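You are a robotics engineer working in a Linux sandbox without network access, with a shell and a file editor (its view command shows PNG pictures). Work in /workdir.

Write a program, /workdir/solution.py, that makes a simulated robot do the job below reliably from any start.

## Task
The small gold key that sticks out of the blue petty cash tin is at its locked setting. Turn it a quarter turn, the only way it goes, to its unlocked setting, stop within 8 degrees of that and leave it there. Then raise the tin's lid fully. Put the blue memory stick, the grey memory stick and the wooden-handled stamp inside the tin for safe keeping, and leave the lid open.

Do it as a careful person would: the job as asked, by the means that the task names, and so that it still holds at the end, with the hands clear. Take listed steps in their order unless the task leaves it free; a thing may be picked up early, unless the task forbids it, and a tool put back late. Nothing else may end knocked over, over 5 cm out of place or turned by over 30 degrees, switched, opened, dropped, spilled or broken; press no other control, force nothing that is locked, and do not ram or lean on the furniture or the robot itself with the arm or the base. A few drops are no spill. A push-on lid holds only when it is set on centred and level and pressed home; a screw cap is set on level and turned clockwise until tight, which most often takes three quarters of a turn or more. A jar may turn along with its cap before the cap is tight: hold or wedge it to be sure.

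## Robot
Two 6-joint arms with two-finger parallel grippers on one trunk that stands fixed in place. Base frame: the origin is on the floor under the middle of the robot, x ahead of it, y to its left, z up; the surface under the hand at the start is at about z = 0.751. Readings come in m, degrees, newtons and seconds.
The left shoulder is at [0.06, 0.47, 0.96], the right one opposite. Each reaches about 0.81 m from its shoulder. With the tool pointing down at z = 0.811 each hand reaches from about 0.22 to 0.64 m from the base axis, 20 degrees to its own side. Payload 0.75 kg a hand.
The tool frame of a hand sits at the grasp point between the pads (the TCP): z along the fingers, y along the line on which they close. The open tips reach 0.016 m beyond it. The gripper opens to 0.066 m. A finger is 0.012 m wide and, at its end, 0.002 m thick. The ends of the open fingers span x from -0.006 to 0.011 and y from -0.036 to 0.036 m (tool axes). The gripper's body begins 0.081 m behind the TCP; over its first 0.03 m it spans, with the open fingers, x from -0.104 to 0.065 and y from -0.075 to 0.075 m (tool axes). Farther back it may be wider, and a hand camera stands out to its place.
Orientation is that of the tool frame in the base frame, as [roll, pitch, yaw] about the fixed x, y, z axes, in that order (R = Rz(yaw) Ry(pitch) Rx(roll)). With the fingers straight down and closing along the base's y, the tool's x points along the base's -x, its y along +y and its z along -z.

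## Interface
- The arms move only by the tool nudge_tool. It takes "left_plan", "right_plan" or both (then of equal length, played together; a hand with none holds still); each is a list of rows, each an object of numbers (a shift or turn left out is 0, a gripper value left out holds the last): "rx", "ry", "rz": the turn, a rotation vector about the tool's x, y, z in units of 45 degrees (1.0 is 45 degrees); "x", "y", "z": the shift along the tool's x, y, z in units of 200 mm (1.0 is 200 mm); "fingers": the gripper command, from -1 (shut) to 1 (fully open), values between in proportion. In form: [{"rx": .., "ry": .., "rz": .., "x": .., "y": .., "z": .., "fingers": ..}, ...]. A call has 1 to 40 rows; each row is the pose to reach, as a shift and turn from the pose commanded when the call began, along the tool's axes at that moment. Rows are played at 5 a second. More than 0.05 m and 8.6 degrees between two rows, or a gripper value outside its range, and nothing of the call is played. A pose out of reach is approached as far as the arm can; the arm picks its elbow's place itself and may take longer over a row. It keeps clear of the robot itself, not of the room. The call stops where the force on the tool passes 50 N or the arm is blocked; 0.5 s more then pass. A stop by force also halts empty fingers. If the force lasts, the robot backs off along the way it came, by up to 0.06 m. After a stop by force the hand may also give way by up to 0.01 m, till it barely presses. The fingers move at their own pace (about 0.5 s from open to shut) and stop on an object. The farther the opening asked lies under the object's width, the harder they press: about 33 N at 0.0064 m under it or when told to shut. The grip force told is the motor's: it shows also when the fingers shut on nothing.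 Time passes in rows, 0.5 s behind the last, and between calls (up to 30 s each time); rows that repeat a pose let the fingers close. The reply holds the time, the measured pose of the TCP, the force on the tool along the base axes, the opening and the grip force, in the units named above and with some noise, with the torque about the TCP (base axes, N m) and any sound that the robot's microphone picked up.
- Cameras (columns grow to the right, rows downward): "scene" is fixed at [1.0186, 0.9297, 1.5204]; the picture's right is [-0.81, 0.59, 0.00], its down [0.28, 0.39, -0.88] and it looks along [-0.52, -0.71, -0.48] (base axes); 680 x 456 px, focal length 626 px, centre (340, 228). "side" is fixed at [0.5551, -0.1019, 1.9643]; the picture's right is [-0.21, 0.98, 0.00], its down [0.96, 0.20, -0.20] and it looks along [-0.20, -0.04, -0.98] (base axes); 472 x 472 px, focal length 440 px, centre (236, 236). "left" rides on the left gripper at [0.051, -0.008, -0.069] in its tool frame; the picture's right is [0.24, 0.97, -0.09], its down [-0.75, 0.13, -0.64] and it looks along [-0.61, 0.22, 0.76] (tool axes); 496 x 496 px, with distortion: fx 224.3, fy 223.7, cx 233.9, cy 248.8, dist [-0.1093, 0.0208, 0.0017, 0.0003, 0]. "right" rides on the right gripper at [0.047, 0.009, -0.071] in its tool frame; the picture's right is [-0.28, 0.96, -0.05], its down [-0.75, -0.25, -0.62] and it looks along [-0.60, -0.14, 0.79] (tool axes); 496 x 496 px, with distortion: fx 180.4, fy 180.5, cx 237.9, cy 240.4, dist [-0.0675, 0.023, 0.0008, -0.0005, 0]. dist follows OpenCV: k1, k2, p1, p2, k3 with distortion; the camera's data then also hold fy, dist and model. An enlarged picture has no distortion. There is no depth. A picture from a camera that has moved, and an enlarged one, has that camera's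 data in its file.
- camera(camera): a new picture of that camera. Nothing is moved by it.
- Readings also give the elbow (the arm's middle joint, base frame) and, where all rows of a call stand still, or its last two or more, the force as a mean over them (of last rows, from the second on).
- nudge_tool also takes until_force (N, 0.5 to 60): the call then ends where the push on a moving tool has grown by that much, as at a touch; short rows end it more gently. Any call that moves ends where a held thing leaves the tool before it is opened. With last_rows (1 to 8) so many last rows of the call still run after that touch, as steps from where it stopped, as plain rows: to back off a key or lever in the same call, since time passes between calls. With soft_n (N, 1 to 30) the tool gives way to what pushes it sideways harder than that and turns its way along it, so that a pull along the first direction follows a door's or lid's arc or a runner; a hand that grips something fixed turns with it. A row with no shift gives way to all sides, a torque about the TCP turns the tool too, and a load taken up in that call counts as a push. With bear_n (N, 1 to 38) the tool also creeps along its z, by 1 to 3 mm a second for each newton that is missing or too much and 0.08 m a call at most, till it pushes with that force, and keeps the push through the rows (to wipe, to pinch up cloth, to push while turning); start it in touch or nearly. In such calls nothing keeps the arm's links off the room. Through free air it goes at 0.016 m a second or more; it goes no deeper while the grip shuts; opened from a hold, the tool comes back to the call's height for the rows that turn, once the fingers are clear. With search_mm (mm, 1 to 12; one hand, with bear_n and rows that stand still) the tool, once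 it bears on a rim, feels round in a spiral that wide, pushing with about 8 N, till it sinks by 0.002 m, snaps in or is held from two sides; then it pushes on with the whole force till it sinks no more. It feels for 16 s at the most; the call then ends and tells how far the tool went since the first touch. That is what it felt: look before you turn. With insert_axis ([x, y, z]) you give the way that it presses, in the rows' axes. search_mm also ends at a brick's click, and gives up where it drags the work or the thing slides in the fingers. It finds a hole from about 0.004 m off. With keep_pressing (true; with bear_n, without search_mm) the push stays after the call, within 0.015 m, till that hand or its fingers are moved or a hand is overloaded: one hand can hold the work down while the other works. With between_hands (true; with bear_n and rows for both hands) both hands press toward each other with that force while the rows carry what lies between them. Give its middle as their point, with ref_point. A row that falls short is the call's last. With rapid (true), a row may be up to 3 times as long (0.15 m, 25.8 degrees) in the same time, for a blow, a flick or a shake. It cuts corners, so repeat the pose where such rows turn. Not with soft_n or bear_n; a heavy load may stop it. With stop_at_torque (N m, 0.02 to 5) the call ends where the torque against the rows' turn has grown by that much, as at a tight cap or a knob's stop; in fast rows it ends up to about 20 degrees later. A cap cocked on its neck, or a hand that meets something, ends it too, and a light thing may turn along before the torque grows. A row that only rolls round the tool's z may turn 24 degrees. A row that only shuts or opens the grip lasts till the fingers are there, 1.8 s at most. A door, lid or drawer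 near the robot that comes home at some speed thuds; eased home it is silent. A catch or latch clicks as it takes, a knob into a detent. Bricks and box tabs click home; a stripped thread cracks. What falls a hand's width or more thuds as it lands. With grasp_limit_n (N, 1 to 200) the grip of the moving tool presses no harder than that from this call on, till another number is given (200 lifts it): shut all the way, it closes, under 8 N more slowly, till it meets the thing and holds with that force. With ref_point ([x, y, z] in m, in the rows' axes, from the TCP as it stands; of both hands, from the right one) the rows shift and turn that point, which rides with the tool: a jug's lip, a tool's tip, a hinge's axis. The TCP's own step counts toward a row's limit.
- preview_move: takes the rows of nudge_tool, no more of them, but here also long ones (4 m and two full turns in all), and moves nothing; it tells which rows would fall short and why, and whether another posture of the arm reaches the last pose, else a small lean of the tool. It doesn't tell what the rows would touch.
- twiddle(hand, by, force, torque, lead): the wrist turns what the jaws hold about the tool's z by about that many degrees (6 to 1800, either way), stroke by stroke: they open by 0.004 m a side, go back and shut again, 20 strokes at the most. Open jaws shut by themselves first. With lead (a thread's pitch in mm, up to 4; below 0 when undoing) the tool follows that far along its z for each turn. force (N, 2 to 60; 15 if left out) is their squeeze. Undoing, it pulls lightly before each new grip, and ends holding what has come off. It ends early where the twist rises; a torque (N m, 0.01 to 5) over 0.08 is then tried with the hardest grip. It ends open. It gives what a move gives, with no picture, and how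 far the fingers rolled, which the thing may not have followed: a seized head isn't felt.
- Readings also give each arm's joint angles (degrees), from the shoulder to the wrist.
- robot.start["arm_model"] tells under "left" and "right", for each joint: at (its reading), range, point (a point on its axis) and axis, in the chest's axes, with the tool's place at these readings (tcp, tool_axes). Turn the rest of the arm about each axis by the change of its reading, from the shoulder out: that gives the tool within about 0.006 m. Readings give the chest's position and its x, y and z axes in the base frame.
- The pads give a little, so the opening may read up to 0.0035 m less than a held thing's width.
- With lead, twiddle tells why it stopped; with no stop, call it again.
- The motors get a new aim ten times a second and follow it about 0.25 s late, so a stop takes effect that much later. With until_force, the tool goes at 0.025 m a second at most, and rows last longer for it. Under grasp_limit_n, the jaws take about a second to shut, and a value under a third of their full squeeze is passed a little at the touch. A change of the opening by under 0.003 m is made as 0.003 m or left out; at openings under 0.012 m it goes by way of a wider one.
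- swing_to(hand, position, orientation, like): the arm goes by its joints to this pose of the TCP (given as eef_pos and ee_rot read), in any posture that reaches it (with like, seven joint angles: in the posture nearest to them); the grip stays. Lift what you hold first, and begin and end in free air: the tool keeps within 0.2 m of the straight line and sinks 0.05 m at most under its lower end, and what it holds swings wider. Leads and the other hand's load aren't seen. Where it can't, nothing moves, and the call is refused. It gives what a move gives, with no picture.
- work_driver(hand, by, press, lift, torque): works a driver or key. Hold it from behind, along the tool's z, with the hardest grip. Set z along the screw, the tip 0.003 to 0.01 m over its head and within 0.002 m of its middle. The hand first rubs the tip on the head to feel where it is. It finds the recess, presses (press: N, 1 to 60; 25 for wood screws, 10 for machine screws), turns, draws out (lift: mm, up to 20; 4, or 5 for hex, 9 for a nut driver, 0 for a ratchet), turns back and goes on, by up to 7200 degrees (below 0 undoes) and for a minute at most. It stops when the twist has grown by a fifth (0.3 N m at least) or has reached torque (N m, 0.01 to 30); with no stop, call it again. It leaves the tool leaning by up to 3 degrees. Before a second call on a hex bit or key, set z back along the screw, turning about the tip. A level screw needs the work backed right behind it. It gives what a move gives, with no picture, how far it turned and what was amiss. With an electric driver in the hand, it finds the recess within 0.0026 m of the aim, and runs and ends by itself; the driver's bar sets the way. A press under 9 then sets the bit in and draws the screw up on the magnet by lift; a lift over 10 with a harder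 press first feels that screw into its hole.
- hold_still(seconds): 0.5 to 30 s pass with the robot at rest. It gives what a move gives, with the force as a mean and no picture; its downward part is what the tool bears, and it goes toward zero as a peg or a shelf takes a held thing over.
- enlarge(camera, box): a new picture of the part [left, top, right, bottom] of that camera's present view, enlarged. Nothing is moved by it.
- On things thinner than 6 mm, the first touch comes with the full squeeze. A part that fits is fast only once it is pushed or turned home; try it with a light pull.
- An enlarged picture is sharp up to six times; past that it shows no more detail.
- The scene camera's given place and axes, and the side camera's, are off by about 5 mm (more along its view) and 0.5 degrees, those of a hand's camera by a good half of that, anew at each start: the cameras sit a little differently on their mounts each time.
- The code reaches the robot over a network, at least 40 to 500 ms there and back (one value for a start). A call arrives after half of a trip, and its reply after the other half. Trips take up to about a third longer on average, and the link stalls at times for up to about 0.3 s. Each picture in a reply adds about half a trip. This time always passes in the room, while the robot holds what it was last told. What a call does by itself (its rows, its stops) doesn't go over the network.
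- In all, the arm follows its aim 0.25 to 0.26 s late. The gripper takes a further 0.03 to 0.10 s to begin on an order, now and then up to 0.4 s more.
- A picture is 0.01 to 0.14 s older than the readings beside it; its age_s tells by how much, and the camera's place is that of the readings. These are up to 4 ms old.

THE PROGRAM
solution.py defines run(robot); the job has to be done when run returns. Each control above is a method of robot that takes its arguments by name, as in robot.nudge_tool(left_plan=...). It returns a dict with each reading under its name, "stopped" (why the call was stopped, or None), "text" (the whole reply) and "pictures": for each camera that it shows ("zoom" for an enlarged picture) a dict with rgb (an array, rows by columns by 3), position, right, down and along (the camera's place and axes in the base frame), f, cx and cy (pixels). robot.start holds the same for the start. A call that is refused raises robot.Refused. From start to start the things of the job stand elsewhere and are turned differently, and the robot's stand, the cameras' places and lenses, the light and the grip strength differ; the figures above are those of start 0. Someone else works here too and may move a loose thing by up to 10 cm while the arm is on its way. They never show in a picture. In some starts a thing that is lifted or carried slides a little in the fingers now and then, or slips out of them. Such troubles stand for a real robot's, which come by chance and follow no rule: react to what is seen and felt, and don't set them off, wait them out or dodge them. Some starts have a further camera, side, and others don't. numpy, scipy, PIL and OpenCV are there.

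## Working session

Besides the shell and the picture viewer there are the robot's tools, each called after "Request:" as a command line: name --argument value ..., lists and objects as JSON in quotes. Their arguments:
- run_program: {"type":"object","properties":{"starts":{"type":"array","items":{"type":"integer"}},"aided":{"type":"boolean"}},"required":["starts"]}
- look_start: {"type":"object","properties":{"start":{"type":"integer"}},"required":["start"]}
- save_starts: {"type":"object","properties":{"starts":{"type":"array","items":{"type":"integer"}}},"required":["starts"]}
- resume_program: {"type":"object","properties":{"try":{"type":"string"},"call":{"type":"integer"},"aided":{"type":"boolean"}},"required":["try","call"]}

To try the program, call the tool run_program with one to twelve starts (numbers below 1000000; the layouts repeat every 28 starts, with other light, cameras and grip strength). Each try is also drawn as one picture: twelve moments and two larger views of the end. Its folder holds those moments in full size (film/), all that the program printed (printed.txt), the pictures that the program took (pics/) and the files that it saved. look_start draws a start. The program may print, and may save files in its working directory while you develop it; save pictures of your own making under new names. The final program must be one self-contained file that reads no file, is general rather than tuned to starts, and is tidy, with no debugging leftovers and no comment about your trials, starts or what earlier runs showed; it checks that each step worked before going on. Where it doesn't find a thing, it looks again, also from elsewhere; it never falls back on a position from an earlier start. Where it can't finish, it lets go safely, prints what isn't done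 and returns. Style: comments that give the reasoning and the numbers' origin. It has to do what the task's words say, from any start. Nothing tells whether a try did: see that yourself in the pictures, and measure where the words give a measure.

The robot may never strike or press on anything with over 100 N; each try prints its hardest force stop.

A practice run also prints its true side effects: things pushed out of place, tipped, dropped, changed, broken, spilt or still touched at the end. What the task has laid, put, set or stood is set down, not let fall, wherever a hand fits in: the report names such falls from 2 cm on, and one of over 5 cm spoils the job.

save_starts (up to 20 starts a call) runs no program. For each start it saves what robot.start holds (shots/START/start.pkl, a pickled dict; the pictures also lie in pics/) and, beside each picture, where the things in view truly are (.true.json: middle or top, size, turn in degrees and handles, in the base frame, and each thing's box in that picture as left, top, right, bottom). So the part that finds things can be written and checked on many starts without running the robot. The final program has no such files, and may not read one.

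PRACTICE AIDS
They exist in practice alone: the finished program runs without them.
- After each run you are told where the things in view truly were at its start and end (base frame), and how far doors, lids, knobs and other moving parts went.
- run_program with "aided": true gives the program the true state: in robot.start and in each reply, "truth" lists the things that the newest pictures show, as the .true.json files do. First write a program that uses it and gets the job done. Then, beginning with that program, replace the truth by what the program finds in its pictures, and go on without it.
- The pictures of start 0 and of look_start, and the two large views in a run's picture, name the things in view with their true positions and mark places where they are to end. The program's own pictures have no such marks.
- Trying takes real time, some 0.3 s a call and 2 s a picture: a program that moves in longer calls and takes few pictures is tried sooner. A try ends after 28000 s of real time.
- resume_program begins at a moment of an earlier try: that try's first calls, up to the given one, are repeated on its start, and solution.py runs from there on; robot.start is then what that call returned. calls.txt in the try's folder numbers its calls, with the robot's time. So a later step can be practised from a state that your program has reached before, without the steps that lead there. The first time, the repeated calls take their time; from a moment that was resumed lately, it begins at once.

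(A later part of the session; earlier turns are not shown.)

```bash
                     belief.x, belief.SPREAD * 0.01)
        spread = np.sqrt(np.einsum("mik,kl,mil->m", J, belief.cov, J).max())
        spread *= view.f / np.linalg.norm(belief.placed(LOCK) - view.pose.p)
        fitted, share = belief.match(view, tin_edges, min(2.2 * spread + 6, 50))
        if share > 0.45:
            self.believe(fitted)
        self.belief.set_camera(view)
        return share > 0.45

    def search_tin(self, view, height=None):
        """Find the shut tin anywhere in a view, key toward the camera. Tells whether it is there."""
        best, most = None, 0.45
        for guess in tin_guesses(view, height):
            if level_pose(guess[:3], guess[3]).local(view.pose.p)[1] < 0:
                guess[3] -= 180
            belief = self.belief.copy()
            belief.forget_tin(guess)
            belief, share = belief.match(view, tin_edges, 0.03 * view.scale(guess[:3]))
            if share > most:
                best, most = belief, share
            if share > 0.7:
                break
        if best:
            self.believe(best)
        self.belief.set_camera(view)
        return best is not None

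    def find_tin(self):
        """Seek the tin with the fixed cameras, and failing that with each hand's, high over the desk."""
        for name in self.fixed:
            if self.search_tin(View(self.lenses[name], name)) or self.search_tin(self.picture(name)):
                view = self.picture(name, self.belief.placed([0, 0, 0.04]), 0.17)
                if self.track(view) or self.search_tin(view):
                    return view
        for arm, yaw in itertools.product(self.arms, (0, 45)):
            self.take(arm)
            waist = rot(UP, -np.sign(arm.shoulder[1]) * yaw)
            arm.move(Pose(arm.shoulder + waist @ [0.33, 0, 0.21], waist @ frame(-UP + 0.25 * X, -X)), speed=0.2)
            view = self.picture()
            if self.search_tin(view):
                return view
        raise Failure("the tin wasn't found")

    def check_tin(self):
        """Look at the shut tin from the hand; if it has been moved, find it again."""
        view = self.picture()
        if not (self.track(view) or self.search_tin(view, self.belief.tin.p[2])):
            raise Failure("the tin is lost from sight")
        return view

    def measure(self, which, angles):
        """Look at which of these angles the lid or the key is, and where the tin has slid to."""
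        view = self.picture()
        self.belief.x[which] = best_angle(view, self.belief, which, angles)
        self.belief.loosen(which, 3)
        self.belief.loosen(Belief.TIN, [0.003, 0.003, 0, 1.5])
        if not self.track(view):
            raise Failure("the tin isn't as it should be")
        return self.belief.x[which]

    def take(self, arm):
        """Work with this arm from now on, and find by its fingers how its camera sits."""
        if arm is self.arm:
            return
        if self.arm:
            self.arm.move(self.arm.at_start, speed=0.2)
        self.arm, self.looked_from = arm, arm.read_q
        self.belief.forget_arm()
        self.believe(self.belief)
        view = self.picture()
        self.seat_camera(view)
        if self.belief.tin.p.any():
            self.track(view)

    def seat_camera(self, view):
        if self.belief.spread(Belief.CAMERA["hand"])[0] > 0.002:
            fitted, share = self.belief.match(view, finger_edges, 0.12 * view.f)
            if share > 0.7:
                self.believe(fitted)
            hide_fingers(self.belief.set_camera(view))

    def survey(self):
        """Find the tin, take the arm that can best turn its key, and look at all from the key's side."""
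        view = self.find_tin()
        wrong_side = lock_missing(view, self.belief)
        for _ in range(2):
            self.belief.x[Belief.YAW] += 180 * wrong_side
            self.take(min(self.arms, key=lambda arm: self.plan_key(arm)[1]))
            self.travel(self.viewpoint([-0.03, 0.22, 0.24], 70), OPEN)
            view = self.picture()
            self.seat_camera(view)
            if not (self.track(view) or self.search_tin(view, self.belief.tin.p[2])):
                raise Failure("the tin is lost from sight")
            wrong_side = lock_missing(view, self.belief)
            if not wrong_side:
                self.reams = self.belief.tin.inverse() * find_reams(view, self.belief)
                for thing in self.things:
                    self.spot(thing, view, self.belief.placed([0, 0.15, 0]), 0.33)
                return
        raise Failure("the key wasn't found")

    # ------------------------------------------------------------ moving

    @property
    def desk(self):
        return self.belief.tin.p[2] - REAMS[2] + self.desk_error

    def ground_boxes(self, but=None):
        """The desk, the reams and the loose things, each as (pose, lower corner, upper corner)."""
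        boxes = [(level_pose(UP * self.desk, 0), [-2, -2, -1], [2, 2, 0])]
        if self.reams:
            boxes.append((self.belief.tin * self.reams, -REAMS - 0.003, (REAMS + 0.003) * [1, 1, 0]))
        return boxes + [box for thing in self.things if thing is not but for box in thing.boxes()]

    def tin_boxes(self):
        """The tin's four sloping walls, the key with the lock's cam behind it, and the lid."""
        tin, size = self.belief.tin, np.array([HALF_LENGTH, HALF_DEPTH, RIM]) + 0.002
        boxes = [(tin * level_pose(0 * UP, yaw), low, size) for yaw in (0, 180)
                 for low in ([HALF_LENGTH - 0.011, -HALF_DEPTH, 0], [-HALF_LENGTH, HALF_DEPTH - 0.011, 0])]
        lid = tin * Pose(HINGE, turn(X * self.belief.x[Belief.LID_ANGLE]))
        return boxes + [(tin, [-0.012, 0.084, 0.028], [0.012, 0.114, 0.038]),
                        (tin, [-0.01, 0.055, 0.024], [0.022, 0.084, 0.042]),
                        (lid, [-HALF_LENGTH, 0, -0.003], [HALF_LENGTH, 0.18, 0.035])]

    def choose(self, options, boxes, width, arm=None, load=None):
        """The best of options (cost, function giving poses): cheap, in easy reach and clear of boxes.

        Gives its poses and its whole cost. A joint at its limit adds 25 and a touch 44.
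        """
        arm, points = arm or self.arm, hand_points(width)
        margins = np.minimum(0.2 * (TIP - points[:, 2]), 0.01)  # the fingertips may come close
        if load is not None:
            points, margins = np.vstack([points, load]), np.r_[margins, np.full(len(load), 0.01)]
        best, least = None, np.inf
        for cost, path in sorted(options, key=lambda option: option[0]):
            if cost >= least:
                break
            poses = path()
            cost += max(0, 5 - arm.room(arm.solve(poses))) ** 2
            crowding = 0
            for pose, (place, low, high) in itertools.product(poses, boxes):
                if cost + crowding >= least:
                    break
                lack = margins - box_distance((place.inverse() * pose)(points), low, high)
                crowding = max(crowding, (max(lack.max(), 0) / 0.0015) ** 2)
            if cost + crowding < least:
                best, least = poses, cost + crowding
        return best, least

    def viewpoint(self, place, pitch):
        """A reachable pose near a place (in the tin's axes), facing the tin and pitched down."""
        tin = self.belief.tin
        home = unit((self.arm.shoulder - tin(place)) * [1, 1, 0])

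        def path(more, yaw, nearer):
            return [Pose(tin(place) + home * nearer, tin.R @ rot(UP, yaw) @ rot(X, pitch + more) @ FACING)]
        ways = itertools.product(range(-30, 31, 10), range(-40, 61, 10), (0, 0.03, 0.06, 0.1, 0.15))
        return self.choose([(np.sum(np.divide(way, [15, 20, 0.04]) ** 2), partial(path, *way)) for way in ways],
                           self.tin_boxes(), OPEN)[0][0]

    def lifted(self, pose):
        """A pose raised, if need be, till the fingers and their load pass 3 cm over the tin's rim."""
        points = [[PAD_X, side * OPEN / 2, TIP] for side in (-1, 1)]
        if self.held:
            points = np.vstack([points, self.held[1](self.held[0].corners)])
        return self.arm.raised(pose, UP * max(self.belief.tin.p[2] + RIM + 0.03 - pose(points)[:, 2].min(), 0))

    def travel(self, goal, width=None):
        """Go up, over with all joints turning evenly, and down to a pose."""
        ends = [self.arm.solve([self.lifted(pose)])[0] for pose in (self.arm.now, goal)]
        steps = int(np.abs(ends[1] - ends[0]).max() / 7) + 2
        self.arm.move(*[self.lifted(self.arm.pose(q)) for q in np.linspace(*ends, steps)], goal,
                      speed=0.16, width=width)

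    # ------------------------------------------------------------ the key

    KEY_STEPS = (0, 28, 56, 80, 106)

    def key_pose(self, angle, lean, back=0.0):
        """The fingertips on the widest part of the key's bow, turned about the lock, or drawn back.

        Flat pads can pivot on the bow, so the hand may lean in its plane; leaning out of that
        plane, the second angle, swings the tin a little and is a last resort for reach.
        """
        R = rot(Y, angle) @ rot(UP, lean[1]) @ rot(X, lean[0]) @ FACING
        return tips_at(self.belief.placed(LOCK + Y * (0.014 + back)), self.belief.tin.R @ R)

    def plan_key(self, arm):
        """The hand's pose as a function of the key's angle, and the plan's cost."""
        def path(angle, lean):
            poses = [self.key_pose(angle, lean, back) for back in (0, 0.025 if angle > 90 else 0.004)]
            poses[0].lean = lean
            return poses
        leans, whole = [], 0
        for angle in self.KEY_STEPS:
            poses, cost = self.choose([((lean[0] / 8) ** 2 + (lean[1] / 3) ** 2, partial(path, angle, lean))
                                       for lean in itertools.product(range(-24, 25, 4), range(-10, 11, 2))],
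                                      self.ground_boxes(), 0.02, arm)
            leans.append(poses[0].lean)
            whole += cost

        def hand(angle, back=0.0):
            return self.key_pose(angle, [np.interp(angle, self.KEY_STEPS, lean) for lean in zip(*leans)], back)
        return hand, whole

    def turn_key(self):
        """The lock is stiff over its first 10 degrees and then almost free.

        The key has 8 degrees of play and winds up by some 30 more before a stiff lock gives,
        which it does more readily to a brisk turn. Past 60 it would twist out of its slot.
        """
        arm = self.arm
        self.travel(self.viewpoint([0, 0.165, 0.1], 25), OPEN)
        self.check_tin()
        hand, _ = self.plan_key(arm)
        arm.move(arm.raised(hand(0), self.belief.tin.R @ [0, 0.02, 0.01]), width=0.04)
        self.check_tin()
        angle = 0
        for _ in range(8):
            arm.move(hand(angle), speed=0.1 if angle else 0.06)
            arm.settle(hand(angle))
            if angle == 0:
                arm.grip(0)
                # Pushing in by 2 mm keeps the key home.
                arm.play(arm.solve([hand(to, -0.002) for to in (24, 48, 56, 46, 40)]), rapid=True)
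            else:
                # A light grip can't force anything. Turning back a little takes out the play.
                arm.grip(0, 10)
                arm.move(*[hand(to) for to in (*range(int(angle) + 6, 106, 6), 106, 106, 101, 96)])
            arm.grip(0.04)
            angle = self.measure(Belief.KEY_ANGLE, range(0, 111, 5))
            if angle > 88:
                arm.move(hand(96, 0.025), speed=0.06)
                return
            if angle < 25:  # the key has sprung back
                angle = 0
        raise Failure("the key won't turn")

    # ------------------------------------------------------------ the lid

    def lip_pose(self, lean, angle, back=0.0):
        """The shut fingertips in the corner under the lid's lip, with the lid at an angle."""
        pitch, yaw_shut, yaw_open = lean
        R = (rot(UP, np.interp(angle, [20, 100], [yaw_shut, yaw_open]))
             @ rot(X, np.interp(angle, [10, 70], [0, pitch])) @ rot(Y, 90) @ FACING)
        pose = tips_at(self.belief.placed(HINGE + rot(X, angle) @ [0, 0.171, 0.0005]), self.belief.tin.R @ R)
        return pose.shifted(-pose.R[:, 2] * back)

    def plan_lid(self):
        """The hand's pose as a function of the lid's angle."""
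        def path(lean):
            poses = [self.lip_pose(lean, 0, 0.035)] + [self.lip_pose(lean, angle) for angle in range(0, 106, 15)]
            poses[0].lean = lean
            return poses
        leans = itertools.product(range(-20, 31, 10), range(-16, 33, 8), range(-30, 51, 10))
        poses, _ = self.choose([(((lean[0] - 10) / 15) ** 2 + (lean[1] / 12) ** 2 + (lean[2] / 20) ** 2,
                                 partial(path, lean)) for lean in leans], self.ground_boxes(), 0)
        return partial(self.lip_pose, poses[0].lean)

    def raise_lid(self):
        """Hook the lip and follow its arc: the tin slides at 2 N, so the fingers mustn't drag.

        From about 90 degrees the lid sinks to its stop by itself; pushed past that it tips the tin.
        """
        arm, hand = self.arm, self.plan_lid()
        arm.move(hand(-1.8, 0.035), width=0)
        self.check_tin()
        arm.move(hand(-1.8), speed=0.04)
        arm.settle(hand(-1.8))
        arm.move(*[hand(angle) for angle in range(0, 11, 2)])
        if self.measure(Belief.LID_ANGLE, [8]) < 3:
            raise Failure("the lid doesn't rise")
        arm.move(*[hand(angle) for angle in range(13, 95, 3)], hand(94, 0.04))
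        for _ in range(3):
            arm.move(hand(94, 0.15), width=OPEN)
            angle = self.measure(Belief.LID_ANGLE, [0, *range(75, 106, 3)])
            if angle > LID_OPEN - 3:
                return
            if angle < 70:
                break
            arm.move(hand(angle, 0.03), width=0)
            arm.move(hand(angle), hand(LID_OPEN - 1), hand(LID_OPEN - 1, 0.04), speed=0.04)
        raise Failure("the lid doesn't stay open")

    # ------------------------------------------------------------ the loose things

    def in_tin(self, places):
        return np.all(np.abs(self.belief.tin.local(places)[..., :2]) < [HALF_LENGTH - 0.01, HALF_DEPTH - 0.01], -1)

    def spot(self, thing, view, centre, radius):
        """Seek a thing in a view, within a radius of a point. Tells whether it is there."""
        tin = self.belief.tin
        reams = tin * self.reams
        blocked = view.cover(reams(box_corners(-REAMS, REAMS * [1, 1, 0])),
                             *[self.belief.placed(corners, part) for part, corners in BLUE_PARTS])

        def on_desk(places):
            return sample(blocked.view(np.uint8), view.project(places)[None])[0] == 0

        def on_reams(places):
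            return np.all(np.abs(reams.local(places)[..., :2]) < REAMS[:2], -1) & ~self.in_tin(places)

        levels = [(self.desk, on_desk)]
        if thing.handled:
            levels += [(tin.p[2] + FLOOR, self.in_tin)] + [(tin.p[2], on_reams)] * thing.tumbled
        sightings = [sighting for level, possible in levels
                     for sighting in thing.sightings(view, np.r_[centre[:2], level], radius, possible)]
        score, pose = max(sightings, key=lambda sighting: sighting[0], default=(0, None))
        if score > 0.52:
            thing.pose = pose
        return score > 0.52

    def glance(self, thing, radius):
        """Look from where the hand is at where a thing should be."""
        view = self.picture("hand", thing.middle(), radius)
        stamp = self.things[-1]
        if thing is not stamp and not stamp.handled:  # it is tall enough to be in the way
            self.spot(stamp, view, thing.middle(), 0.2)
        return self.spot(thing, view, thing.middle(), radius + 0.03)

    def search(self, thing):
        """Look for a thing all about the tin, first from the place nearest to where it was."""
        tin = self.belief.tin
        places = [[-0.03, 0.22, 0.24], [0.15, 0.24, 0.16], [-0.18, 0.3, 0.16], [-0.22, 0.12, 0.16],
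                  [0, 0.07, 0.16], [0, 0.36, 0.16], [0.22, 0.12, 0.2]]
        if thing.pose:
            places.sort(key=lambda place: np.linalg.norm((tin(place - 0.05 * Y) - thing.pose.p)[:2]))
        for place in places:
            self.travel(self.viewpoint(place, 80), OPEN)
            view = self.picture()
            self.track(view)
            if self.spot(thing, view, tin(place - 0.05 * Y), 0.25):
                return
        for name, side in itertools.product(self.fixed, (-1, 1)):
            centre = tin([0.15 * side, 0.15, -REAMS[2]])
            if self.spot(thing, self.picture(name, centre, 0.22), centre, 0.25):
                return
        raise Lost("it wasn't found")

    def grasp_pose(self, thing, point, way, width, pitch, lean):
        """The pads on a point, but no deeper than what the thing rests on lets the fingertips go."""
        R = rot(UP, way - 90) @ rot(X, lean) @ rot(Y, -pitch) @ frame(-UP, -X)
        pose = Pose(point - R @ [PAD_X, 0, -0.002], R)
        tips = pose(np.vstack([finger_corners(width, side, 0) for side in (-1, 1)]))
        return pose.shifted(R[:, 2] / R[2, 2] * max(thing.level - tips[:, 2].min(), 0))

    def plan_grasp(self, thing):
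        """The poses of a grasp, from the grasp itself upward, the fingers' opening, and the cost.

        The hand has to lean out by about 25 degrees to reach into the tin, so it grasps like that.
        """
        tin = self.belief.tin
        beyond = tin.local(thing.pose.p) * [1, 1, 0]
        beyond -= np.clip(beyond, [-HALF_LENGTH, -HALF_DEPTH, 0], [HALF_LENGTH, HALF_DEPTH, 0])
        away = tin.R @ beyond / max(np.linalg.norm(beyond), 0.001)

        def path(drift, *grasp):
            pose = self.grasp_pose(thing, *grasp)
            poses = [pose] + [self.arm.raised(pose, (UP + drift * away) * height) for height in (0.035, 0.07, 0.1)]
            return poses + [self.lifted(poses[-1])]

        plans = []
        for width in sorted({grip[3] for grip in thing.grips()}):
            opening = min(width + thing.SPARE, OPEN)
            options = [(cost + ((pitch - thing.PITCH) / 15) ** 2 + (lean / 8) ** 2 + 3 * abs(drift),
                        partial(path, drift, point, way, opening, pitch, lean))
                       for cost, point, way, size, leans in thing.grips() if size == width
                       for pitch in range(-20, 46, 5) for lean in leans for drift in (0, 0.3)]
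            if not plans or plans[0][1] > min(cost for cost, _ in options):
                plans.append((*self.choose(options, self.ground_boxes(thing) + self.tin_boxes(), opening), opening))
        return min(plans, key=lambda plan: plan[1])

    def touch_down(self, pose, most):
        """Lower the hand to a pose and on in small steps, till it stays 3 mm short of its aim.

        The arm is so soft that this presses with only a few newtons.
        """
        for below in np.arange(0.003, most, 0.003):
            self.arm.move(pose.shifted(-UP * below), speed=0.04)
            if self.arm.now.p[2] - pose.p[2] + below > 0.003:
                return True
        return False

    def pick_up(self, thing):
        """Close in on a thing, looking again at each stage, since it may be moved meanwhile."""
        arm = self.arm
        for _ in range(4):
            poses, cost, opening = self.plan_grasp(thing)
            if cost > 150:
                raise Failure("the hand can't get at it")
            if arm.now.gap(poses[3])[0] < 0.02 and arm.now.gap(poses[3])[1] < 25:
                break
            self.travel(poses[3], OPEN)
            if not self.glance(thing, 0.13):
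                self.search(thing)
        arm.move(poses[2], poses[1], width=opening)
        before = thing.pose
        if not self.glance(thing, 0.07) or np.linalg.norm(thing.hold(before) - thing.hold(thing.pose)) > 0.015:
            arm.move(*poses[2:4])
            raise Failure("it has moved")
        correction = thing.shift(before)
        grasp, over = correction * poses[0], correction * poses[0].toward(poses[1], 0.45)
        arm.move(over, speed=0.06)
        arm.settle(over, 0.002)
        if grasp([PAD_X, 0, TIP])[2] > thing.level + 0.012:
            arm.move(grasp, speed=0.04)
        elif self.touch_down(grasp, 0.016):
            felt = arm.now.p[2] - grasp.p[2]
            if abs(thing.level - self.desk) < 0.01:
                self.desk_error = np.clip(self.desk_error + felt, -0.005, 0.005)
            thing.pose = thing.pose.shifted(UP * felt)
        arm.grip(0)
        if arm.width < 0.004:
            arm.grip(opening)
            arm.move(*poses[1:4])
            raise Failure("the fingers missed it")
        self.held = thing, arm.now.inverse() * thing.pose, arm.now
        thing.handled = True
        arm.move(*poses[1:], speed=0.1)

    def plan_place(self):
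        """The pose in which the held thing rests on the tin's floor, clear of the walls and the others.

        The stamp has to be set down upright, so the end of the tin that is nearest is kept for it.
        """
        thing, in_hand, grasp = self.held
        tin, stamp, load = self.belief.tin, self.things[-1], in_hand(thing.corners)
        near = np.sign(tin.local(self.arm.shoulder)[0])
        others = [other.pose(other.corners) for other in self.things if other is not thing and other.pose]
        if thing is not stamp and not (stamp.pose and self.in_tin(stamp.pose.p)):
            others.append(tin(ring(0.03, 0) + [0.065 * near, 0.01, 0]))
        others = np.vstack(others + [tin.p + 1])[:, :2]
        home = heading(self.arm.shoulder - tin.p) - heading(grasp.R @ [1, 0, -1])
        options = []
        for yaw, tilt in itertools.product((0, 20, -20, 40, -40, 65, -65, 90, -90, 135, -135, 180), thing.TILTS):
            R = rot(UP, home + yaw) @ grasp.R @ rot(Y, tilt)
            hanging = load @ R.T
            foot = np.r_[(R @ thing.middle(in_hand))[:2], hanging[:, 2].min()]
            for u, n in itertools.product(np.arange(-0.075, 0.08, 0.015), np.arange(-0.03, 0.04, 0.015)):
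                pose = Pose(tin([u, n, FLOOR]) - foot, R)
                gap = np.linalg.norm(pose(load)[:, None, :2] - others, axis=2).min()
                cost = (yaw / 40) ** 2 + (tilt / 12) ** 2 + (n / 0.03) ** 2 + (max(0.025 - gap, 0) / 0.004) ** 2
                options.append((cost + 8 * (0.075 - near * u), lambda pose=pose: [pose, self.lifted(pose)]))
        boxes = self.tin_boxes() + [box for other in self.things if other is not thing for box in other.boxes()]
        return self.choose(options, boxes, min(self.arm.width + 0.014, OPEN), load=load)

    def set_down(self, pose):
        """Lower the held thing to a pose until it rests, and let go of it."""
        arm, (thing, in_hand, _) = self.arm, self.held
        arm.move(arm.raised(pose, UP * 0.02), speed=0.08)
        self.touch_down(pose.shifted(UP * 0.002), 0.013)
        thing.pose, self.held = arm.now * in_hand, None
        arm.grip(min(arm.width + 0.014, OPEN))
        arm.move(arm.raised(pose, UP * 0.03), arm.raised(pose, UP * 0.085), speed=0.08)

    def put_in(self):
        tin = self.belief.tin
        (pose, over), cost = self.plan_place()
        if cost > 150:
            raise Failure("there is no place for it in the tin")
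        self.travel(over)
        if self.arm.width < 0.004:
            raise Stopped("it has slipped out")
        self.belief.loosen(Belief.TIN, [0.002, 0.002, 0, 1])
        self.track(self.picture())
        self.set_down(self.belief.tin * tin.inverse() * pose)

    def let_go(self):
        """Free the hand: what it still holds goes back to where it was taken from."""
        arm = self.arm
        if self.held and arm.width > 0.004:
            self.travel(arm.raised(self.held[2], UP * 0.03))
            self.set_down(self.held[2])
        elif self.held:
            thing, self.held = self.held[0], None
            thing.pose, thing.tumbled = arm.now, True
        arm.grip(max(arm.width, 0.03))

    def put_away(self, thing):
        seen = thing.pose is not None
        for _ in range(7):
            try:
                self.let_go()
                if not seen:
                    self.search(thing)
                if self.in_tin(thing.middle()):
                    return
                self.pick_up(thing)
                self.put_in()
                self.arm.grip(OPEN)
                seen = self.glance(thing, 0.07)
            except Lost:
                raise
            except Failure as failure:
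                seen, last = False, failure
                print("retry:", failure)
        raise Failure("it couldn't be put in")


def run(robot):
    job = Job(robot)
    job.survey()
    job.turn_key()
    job.raise_lid()
    for thing in job.things:
        try:
            job.put_away(thing)
        except Failure as failure:
            print(f"Not done: the {thing.name} isn't in the tin: {failure}.")
    job.let_go()
    job.travel(job.viewpoint([-0.03, 0.2, 0.24], 70), OPEN)
    job.track(job.picture())
E
python3 - <<'E'
exec(open('/workdir/dev/rep.py').read())
rep('10_base.py',"import warnings\n","import warnings\nfrom functools import partial\n")
rep('10_base.py','''class Stopped(Failure):''','''class Lost(Failure):
    """A thing is nowhere to be seen."""


class Stopped(Failure):''')
rep('50_things.py',"        self.tumbled = False","        self.handled = False  # whether the hand has had it\n        self.tumbled = False")
rep('50_things.py','''    GROUND, SHADOW, TAIL, PLUG, CASE, LABEL = range(6)
''','''    GROUND, SHADOW, TAIL, PLUG, CASE, LABEL = range(6)
    SPARE, PITCH, TILTS = 0.016, 22, (0, 12, -12, 24, 36)
''')
rep('50_things.py','''    def guesses(self, view''','''    def hold(self, pose):
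        return pose.p

    def shift(self, before):
        """The move that takes a grasp planned for an earlier sighting to the latest one."""
        R = rot(UP, wrap(heading(self.pose.R[:, 0]) - heading(before.R[:, 0]), 180))
        return Pose(self.pose.p - R @ before.p, R)

    def guesses(self, view''')
rep('50_things.py','''
    def grips(self):
        """Ways to hold it by the knob''','''    SPARE, PITCH, TILTS = 0.026, 28, (0, 6)

    def hold(self, pose):
        return pose(self.KNOB)

    def shift(self, before):
        """The move that takes a grasp planned for an earlier sighting to the latest one."""
        return level_pose(self.pose(self.KNOB) - before(self.KNOB), 0)

    def grips(self):
        """Ways to hold it by the knob''')
E
cat > dev/t_plan.py <<'E'
exec(open('/workdir/dev/load.py').read())
import os
from multiprocessing import Pool
def setup(s):
    st,T=shot(s); t=true_tin(T)
    class Rb: start=st
    j=Job(Rb); j.belief.x[6:10]=[*t.p,heading(t.R[:,0])]
    f=f'/workdir/dev/reams{s}.pkl'
    if not os.path.exists(f):
        v=View(st['pictures']['scene'],'scene'); b,q=j.belief.match(v,tin_edges,14); b.set_camera(v); r=b.tin.inverse()*find_reams(v,b); pickle.dump((r.p,r.R),open(f,'wb'))
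    j.reams=Pose(*ld(f))
    for th,n,dy in zip(j.things,('backup memory stick','archive memory stick','paid stamp'),(90,90,0)):
        x=T[n]; th.pose=level_pose([*x['centre'][:2],j.desk],x['yaw']+dy)*level_pose([-.006*(dy>0),0,0],0)
    j.arm=min(j.arms,key=lambda a:j.plan_key(a)[1]); return j
def describe(j,th,poses,cost,opening):
    g=poses[0]; y=g.R[:,1]
    return f" | {th.name[:4]} c{cost:.0f} o{opening*1000:.0f} p{np.degrees(np.arcsin(-g.R[2,0])):.0f} l{np.degrees(np.arcsin(y[2])):.0f} y{wrap(heading(y)-heading(th.pose.R[:,0])):.0f} r{j.arm.room(j.arm.solve(poses)):.0f}"
def one(s):
    t0=time.time(); j=setup(s); hand,c=j.plan_key(j.arm); o=f"{s:2d} n{j.reams.p[1]*1000:.0f} {j.arm.side[0]} key{c:.0f} {time.time()-t0:.0f}s"
    j.belief.x[11]=105
    for th in j.things:
        t0=time.time(); poses,cost,opening=j.plan_grasp(th); o+=describe(j,th,poses,cost,opening)
        j.held=th,poses[0].inverse()*th.pose,poses[0]; j.arm.width=min(opening-th.SPARE+.003,.054)
        (p,ov),c=j.plan_place(); th.pose=p*j.held[1]; j.held=None
        o+=f" > c{c:.0f} {(j.belief.tin.local(th.middle())[:2]*1000).round().astype(int)} t{np.degrees(np.arccos(min(th.pose.R[2,2],1))):.0f} {time.time()-t0:.0f}s"
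    return o
if __name__=='__main__':
    for o in Pool(2).map(one,[int(a) for a in sys.argv[1:]] or range(28)): print(' '.join(o.split()))
E
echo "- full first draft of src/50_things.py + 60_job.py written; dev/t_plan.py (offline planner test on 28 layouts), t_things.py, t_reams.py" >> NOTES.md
OMP_NUM_THREADS=1 python3 dev/t_plan.py
```

```text
0 n-16 l key0 1s | blue c0 o34 p20 l0 y90 r15 > c3 [ 15 -15] t12 0s | grey c0 o34 p30 l0 y-90 r6 > c13 [-60 -15] t12 0s | stam c0 o57 p30 l0 y-86 r9 > c2 [45 30] t0 0s
1 n-18 l key0 1s | blue c0 o34 p20 l0 y90 r14 > c3 [ 15 -15] t12 0s | grey c1 o34 p35 l-6 y-90 r7 > c13 [-45 15] t12 0s | stam c0 o57 p30 l0 y130 r10 > c9 [45 30] t0 0s
2 n-20 l key0 1s | blue c0 o34 p20 l0 y90 r18 > c2 [ 0 15] t0 0s | grey c0 o34 p30 l0 y-90 r5 > c3 [ 60 -15] t12 0s | stam c0 o57 p30 l0 y113 r6 > c0 [-75 0] t0 0s
3 n-34 l key0 1s | blue c0 o34 p20 l0 y90 r13 > c2 [ 0 15] t0 0s | grey c1 o34 p35 l0 y-90 r5 > c2 [ 60 -15] t0 0s | stam c0 o57 p30 l0 y-108 r7 > c0 [-60 0] t0 0s
4 n-40 l key2 1s | blue c0 o34 p15 l0 y90 r18 > c1 [0 0] t0 0s | grey c0 o34 p20 l0 y90 r8 > c2 [45 0] t12 0s | stam c0 o57 p30 l0 y-101 r7 > c0 [-75 0] t0 0s
5 n-18 l key0 1s | blue c1 o34 p20 l6 y90 r7 > c1 [ 15 -15] t0 0s | grey c1 o34 p25 l-6 y-90 r7 > c2 [75 0] t0 0s | stam c0 o57 p30 l0 y164 r14 > c0 [-75 0] t0 0s
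6 n-38 l key0 1s | blue c0 o34 p20 l0 y90 r16 > c2 [ 0 15] t0 0s | grey c0 o34 p30 l0 y-90 r7 > c3 [ 60 -15] t12 0s | stam c0 o57 p30 l0 y94 r6 > c0 [-75 0] t0 0s
7 n-20 l key0 1s | blue c1 o34 p25 l6 y90 r20 > c1 [ 15 -15] t0 0s | grey c0 o34 p20 l0 y-90 r8 > c3 [60 0] t0 0s | stam c0 o57 p30 l0 y170 r9 > c0 [-60 0] t0 0s
8 n-32 l key0 1s | blue c0 o34 p20 l0 y90 r17 > c2 [ 0 15] t0 0s | grey c2 o34 p35 l-6 y-97 r6 > c3 [ 60 -30] t0 0s | stam c0 o57 p30 l0 y57 r9 > c0 [-60 15] t0 0s
9 n-24 l key0 1s | blue c1 o34 p15 l6 y90 r20 > c1 [15 0] t0 0s | grey c0 o34 p20 l0 y-90 r8 > c4 [ 75 -30] t12 0s | stam c0 o57 p30 l0 y-108 r8 > c0 [-60 0] t0 0s
10 n-20 l key0 1s | blue c0 o34 p20 l0 y90 r9 > c3 [ 15 -15] t12 0s | grey c1 o34 p30 l-6 y-90 r5 > c22 [-45 15] t12 1s | stam c0 o57 p30 l0 y-55 r11 > c14 [-75 -30] t0 0s
11 n-42 l key0 1s | blue c0 o34 p20 l0 y90 r14 > c2 [ 0 15] t0 0s | grey c1 o34 p35 l-6 y-90 r7 > c4 [ 60 -30] t12 0s | stam c0 o57 p30 l0 y56 r14 > c0 [-60 15] t0 0s
12 n-20 l key2 1s | blue c0 o34 p15 l0 y90 r12 > c1 [15 0] t0 0s | grey c0 o34 p20 l0 y90 r12 > c2 [60 0] t12 0s | stam c0 o57 p30 l0 y33 r10 > c0 [-60 0] t0 0s
13 n-32 l key0 1s | blue c1 o34 p35 l0 y90 r12 > c2 [ 15 -30] t0 0s | grey c1 o34 p35 l0 y-90 r5 > c4 [ 75 -15] t12 0s | stam c0 o57 p30 l0 y-91 r8 > c0 [-75 0] t0 0s
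14 n-38 l key0 1s | blue c0 o34 p20 l0 y-90 r9 > c2 [ 15 -15] t12 0s | grey c0 o34 p30 l0 y-90 r5 > c13 [75 15] t12 0s | stam c0 o57 p30 l0 y119 r7 > c0 [-75 0] t0 0s
15 n-34 l key0 1s | blue c0 o34 p20 l0 y-90 r11 > c2 [ 15 -15] t12 0s | grey c1 o34 p35 l0 y-90 r5 > c18 [-45 15] t24 0s | stam c0 o57 p30 l0 y-136 r12 > c2 [-60 -30] t0 0s
16 n-16 l key0 1s | blue c0 o34 p20 l0 y-90 r10 > c1 [ 15 -15] t0 0s | grey c1 o34 p20 l-6 y-90 r5 > c3 [75 0] t12 0s | stam c0 o57 p30 l0 y73 r10 > c0 [-75 0] t0 0s
17 n-42 l key0 1s | blue c0 o34 p20 l0 y90 r16 > c3 [ 15 -15] t12 0s | grey c3 o34 p40 l-6 y-90 r4 > c17 [-45 15] t24 1s | stam c0 o57 p30 l0 y1 r7 > c2 [60 30] t0 0s
18 n-42 r key39 1s | blue c0 o34 p20 l0 y90 r15 > c1 [30 0] t0 0s | grey c4 o34 p34 l-12 y-97 r8 > c4 [ 75 -30] t12 1s | stam c0 o57 p30 l0 y124 r25 > c0 [-60 0] t0 0s
19 n-42 l key0 1s | blue c2 o34 p30 l6 y97 r19 > c1 [ 15 -15] t0 0s | grey c1 o34 p35 l-6 y-90 r7 > c14 [-45 15] t12 0s | stam c0 o57 p30 l0 y82 r10 > c1 [60 15] t0 0s
20 n-8 l key0 1s | blue c0 o34 p20 l0 y90 r18 > c1 [ 15 -15] t0 0s | grey c0 o34 p20 l0 y-90 r7 > c4 [60 0] t12 0s | stam c0 o57 p30 l0 y-58 r13 > c0 [-75 0] t0 0s
21 n-26 l key0 1s | blue c0 o34 p20 l0 y90 r15 > c1 [ 15 -15] t0 0s | grey c1 o34 p35 l-6 y-90 r6 > c10 [45 0] t12 0s | stam c0 o57 p30 l0 y98 r12 > c0 [-75 0] t0 0s
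22 n-54 l key0 1s | blue c2 o34 p40 l0 y-90 r8 > c1 [ 15 -15] t0 1s | grey c1 o34 p35 l0 y-90 r5 > c9 [75 15] t0 0s | stam c0 o57 p30 l0 y-23 r11 > c0 [-75 0] t0 0s
23 n-40 l key0 1s | blue c0 o34 p20 l0 y90 r21 > c1 [ 15 -15] t0 0s | grey c2 o34 p20 l-6 y-97 r8 > c2 [75 0] t0 0s | stam c0 o57 p30 l0 y129 r10 > c0 [-75 0] t0 0s
24 n-46 l key0 1s | blue c5 o34 p20 l12 y97 r17 > c1 [ 15 -15] t0 1s | grey c4 o34 p29 l-12 y-97 r8 > c7 [ 75 -15] t12 1s | stam c0 o57 p30 l0 y-79 r6 > c0 [-75 0] t0 0s
25 n-16 l key0 1s | blue c0 o34 p20 l0 y90 r10 > c6 [ 15 -15] t12 0s | grey c1 o34 p35 l0 y-90 r5 > c21 [-45 0] t12 0s | stam c0 o57 p30 l0 y4 r8 > c15 [45 30] t0 0s
26 n-20 l key0 1s | blue c1 o34 p20 l6 y90 r15 > c2 [ 0 15] t0 0s | grey c1 o34 p35 l0 y-90 r5 > c2 [ 60 -15] t0 0s | stam c0 o57 p30 l0 y156 r8 > c0 [-75 0] t0 0s
27 n-26 r key0 1s | blue c1 o34 p10 l0 y-90 r6 > c1 [30 0] t0 0s | grey c0 o34 p20 l0 y-90 r10 > c5 [ 0 -30] t12 0s | stam c0 o57 p30 l0 y-83 r23 > c1 [-75 0] t0 0s
```

```bash
cd /workdir && wc -l src/*.py dev/hooks.py && cat src/10_base.py src/20_view.py
```

```text
  111 src/10_base.py
  125 src/20_view.py
  200 src/30_arm.py
  234 src/40_tin.py
  208 src/50_things.py
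  576 src/60_job.py
   66 dev/hooks.py
 1520 total
"""Unlock the petty cash tin, raise its lid and put two memory sticks and a stamp into it.

Lengths are in metres and angles in degrees. The sizes of the things and of the fingers are
measured ones; where anything stands is found anew from the pictures.
"""
import copy
import itertools
import warnings
from functools import partial

import cv2
import numpy as np
from scipy import ndimage
from scipy.optimize import minimize
from scipy.spatial.transform import Rotation

X, Y, UP = np.eye(3)


class Failure(Exception):
    """A step could not be done."""


class Lost(Failure):
    """A thing is nowhere to be seen."""


class Stopped(Failure):
    """A move ended early: the arm met something, or lost what it held."""


# ---------------------------------------------------------------- geometry

def unit(v):
    v = np.asarray(v, float)
    return v / np.linalg.norm(v)


def turn(vector):
    """The rotation matrix of a rotation vector."""
    return cv2.Rodrigues(np.radians(np.asarray(vector, float)))[0]


def rot(axis, angle):
    return turn(unit(axis) * angle)


def rotvec(R):
    return np.degrees(cv2.Rodrigues(np.ascontiguousarray(R))[0].ravel())


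def frame(z, x):
    """Axes with the given z, and x as near to the given one as it can be."""
    z = unit(z)
    x = unit(np.asarray(x, float) - z * np.dot(x, z))
    return np.column_stack([x, np.cross(z, x), z])


def heading(v):
    return np.degrees(np.arctan2(v[1], v[0]))


def wrap(angle, period=360.0):
    return (angle + period / 2) % period - period / 2


def box_corners(low, high):
    return np.array([[x, y, z] for x in (low[0], high[0]) for y in (low[1], high[1])
                     for z in (low[2], high[2])], float)


def box_distance(points, low, high):
    """How far points lie outside a box; below zero inside it."""
    beyond = np.maximum(low - points, points - high)
    return np.linalg.norm(np.maximum(beyond, 0), axis=-1) + np.minimum(beyond.max(-1), 0)


class Pose:
    """A place and axes; calling it takes points from its own axes to the outer ones."""

    def __init__(self, p, R):
        self.p, self.R = np.array(p, float), np.array(R, float)

    def __call__(self, points):
        return np.asarray(points, float) @ self.R.T + self.p

    def __mul__(self, other):
        return Pose(self(other.p), self.R @ other.R)

    def inverse(self):
        return Pose(-self.R.T @ self.p, self.R.T)

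    def local(self, points):
        return (np.asarray(points, float) - self.p) @ self.R

    def shifted(self, by):
        return Pose(self.p + by, self.R)

    def toward(self, other, part):
        return Pose(self.p + (other.p - self.p) * part,
                    turn(rotvec(other.R @ self.R.T) * part) @ self.R)

    def gap(self, other):
        """Distance and angle to another pose."""
        return np.linalg.norm(other.p - self.p), np.linalg.norm(rotvec(other.R @ self.R.T))


def level_pose(p, yaw):
    return Pose(p, rot(UP, yaw))


# ---------------------------------------------------------------- pictures

class View:
    """An undistorted picture with the pose of its camera (axes: right, down, along)."""

    def __init__(self, picture, kind, arm=None):
        self.kind, self.arm = kind, arm
        self.rgb = np.array(picture["rgb"], np.float32)
        self.height, self.width = self.rgb.shape[:2]
        self.f, self.centre = picture["f"], np.array([picture["cx"], picture["cy"]]) - 0.5
        u, _, vt = np.linalg.svd(np.column_stack([picture[k] for k in ("right", "down", "along")]))
        self.pose = self.mount = Pose(picture["position"], u @ vt)
        if kind == "hand":
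            self.read_q, self.opening, self.tool = arm.read_q, arm.width, arm.reading
            self.mount = arm.reading.inverse() * self.pose
        self.hidden = np.zeros((self.height, self.width), bool)
        # Desk, paper and walls are grey or white, so the commonest hue among the bright,
        # pale pixels is the camera's colour cast.
        few = self.rgb[::4, ::4].reshape(-1, 3) + 1
        pale = few[(few.max(1) < 1.5 * few.min(1)) & (few.mean(1) > 70) & (few.max(1) < 252)]
        if len(pale) > 200:
            self.rgb /= np.median(pale / pale.mean(1, keepdims=True), axis=0)
        self.grey = self.rgb.mean(2)
        r, g, b = np.moveaxis(cv2.GaussianBlur(self.rgb, (0, 0), 0.8), 2, 0)
        # Ratios don't change with the light; the 20 keeps the grain of dark parts out.
        self.blue = (b - np.maximum(r, g)) / (b + 20)
        self.warm = (r - b) / (r + 20)

    def project(self, points):
        local = self.pose.local(points)
        return local[..., :2] / np.maximum(local[..., 2:], 0.005) * self.f + self.centre

    def ray(self, pixels):
        flat = (np.asarray(pixels, float) - self.centre) / self.f
        return np.concatenate([flat, np.ones(flat.shape[:-1] + (1,))], -1) @ self.pose.R.T

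    def on_level(self, pixels, z):
        """Where the rays of these pixels meet the level plane at height z."""
        ray = self.ray(pixels)
        return self.pose.p + ray * (z - self.pose.p[2]) / np.minimum(ray[..., 2:], -1e-3)

    def scale(self, point):
        """Pixels per metre at a point."""
        return self.f / max(self.pose.local(point)[2], 0.005)

    def shows(self, pixels, margin=1):
        x, y = pixels[..., 0], pixels[..., 1]
        inside = (x >= margin) & (y >= margin) & (x < self.width - margin) & (y < self.height - margin)
        return inside & ~self.hidden[np.clip(y, 0, self.height - 1).astype(int),
                                     np.clip(x, 0, self.width - 1).astype(int)]

    def paint(self, *solids):
        """Convex solids, each given by its corners, painted over each other with 1, 2, 3 and so on."""
        canvas = np.zeros((self.height, self.width), np.uint8)
        for number, corners in enumerate(solids, 1):
            hull = cv2.convexHull(np.clip(self.project(corners), -1e4, 1e4).astype(np.float32))
            cv2.fillConvexPoly(canvas, np.round(hull * 8).astype(np.int32), number, shift=3)
        return canvas

    def cover(self, *solids):
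        return self.paint(*solids) > 0

    def closeup(self, point, radius):
        """What the camera would show if it were turned toward a point, at one pixel a millimetre."""
        near, way = copy.copy(self), point - self.pose.p
        near.pose, near.f = Pose(self.pose.p, frame(way, self.pose.R[:, 0])), 1000 * np.linalg.norm(way)
        near.height = near.width = int(2000 * radius)
        near.centre = np.full(2, near.width / 2)
        pixels = self.project(self.pose.p + near.ray(np.indices((near.width, near.height)).T))
        near.grey, near.blue, near.warm = (sample(image, pixels) for image in (self.grey, self.blue, self.warm))
        near.hidden = ~self.shows(pixels)
        return near


def sample(image, pixels):
    return ndimage.map_coordinates(image, [pixels[..., 1], pixels[..., 0]], order=1, mode="nearest")


def grow(mask, by):
    """A mask widened (or, below zero, narrowed) by so many pixels."""
    size = 2 * int(round(abs(by))) + 1
    disc = cv2.getStructuringElement(cv2.MORPH_ELLIPSE, (size, size))
    return (cv2.dilate if by > 0 else cv2.erode)(mask.astype(np.uint8), disc) > 0


def blobs(mask, least):
    """The connected parts of a mask that have at least so many pixels, largest first."""
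    count, labels, stats, _ = cv2.connectedComponentsWithStats(mask.astype(np.uint8))
    order = sorted(range(1, count), key=lambda i: -stats[i, cv2.CC_STAT_AREA])
    return [labels == i for i in order if stats[i, cv2.CC_STAT_AREA] >= least]


def pixels_of(mask):
    return np.argwhere(mask)[:, ::-1].astype(float)


def outline(view, pose, corners, spacing):
    """Points of a convex solid (in its own axes) along its outline, and the outward normals."""
    pixels = view.project(pose(corners))
    order = cv2.convexHull(pixels.astype(np.float32), returnPoints=False).ravel()
    order = np.append(order, order[0])
    sides = np.diff(pixels[order], axis=0)
    lengths = np.linalg.norm(sides, axis=1) + 1e-9
    run = np.append(0, np.cumsum(lengths))
    at = np.linspace(0, run[-1], int(np.clip(run[-1] / spacing, 24, 500)), endpoint=False)
    i = np.searchsorted(run, at, side="right") - 1
    part = ((at - run[i]) / lengths[i])[:, None]
    normals = sides[i] @ [[0, -1], [1, 0]] / lengths[i, None]
    normals *= np.sign(np.sum(normals * (pixels[order[i]] - pixels.mean(0)), axis=1))[:, None]
    return corners[order[i]] * (1 - part) + corners[order[i + 1]] * part, normals


def best_on_lines(score, steps, least):
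    """Where the score peaks along each search line, nearer peaks first, and on which lines it does."""
    best = np.argmax(score * np.exp(-(steps / steps[-1]) ** 2), axis=1)
    peak = np.take_along_axis(score, best[:, None], 1)
    weight = np.maximum(score - 0.6 * peak, 0) * (np.abs(steps - steps[best, None]) < 2.1)
    return weight @ steps / (weight.sum(1) + 1e-9), peak[:, 0] > least


def jacobian(function, x, steps):
    base = function(x)
    return np.stack([(function(x + d) - base) / d.sum() for d in np.diag(steps)], -1)
```

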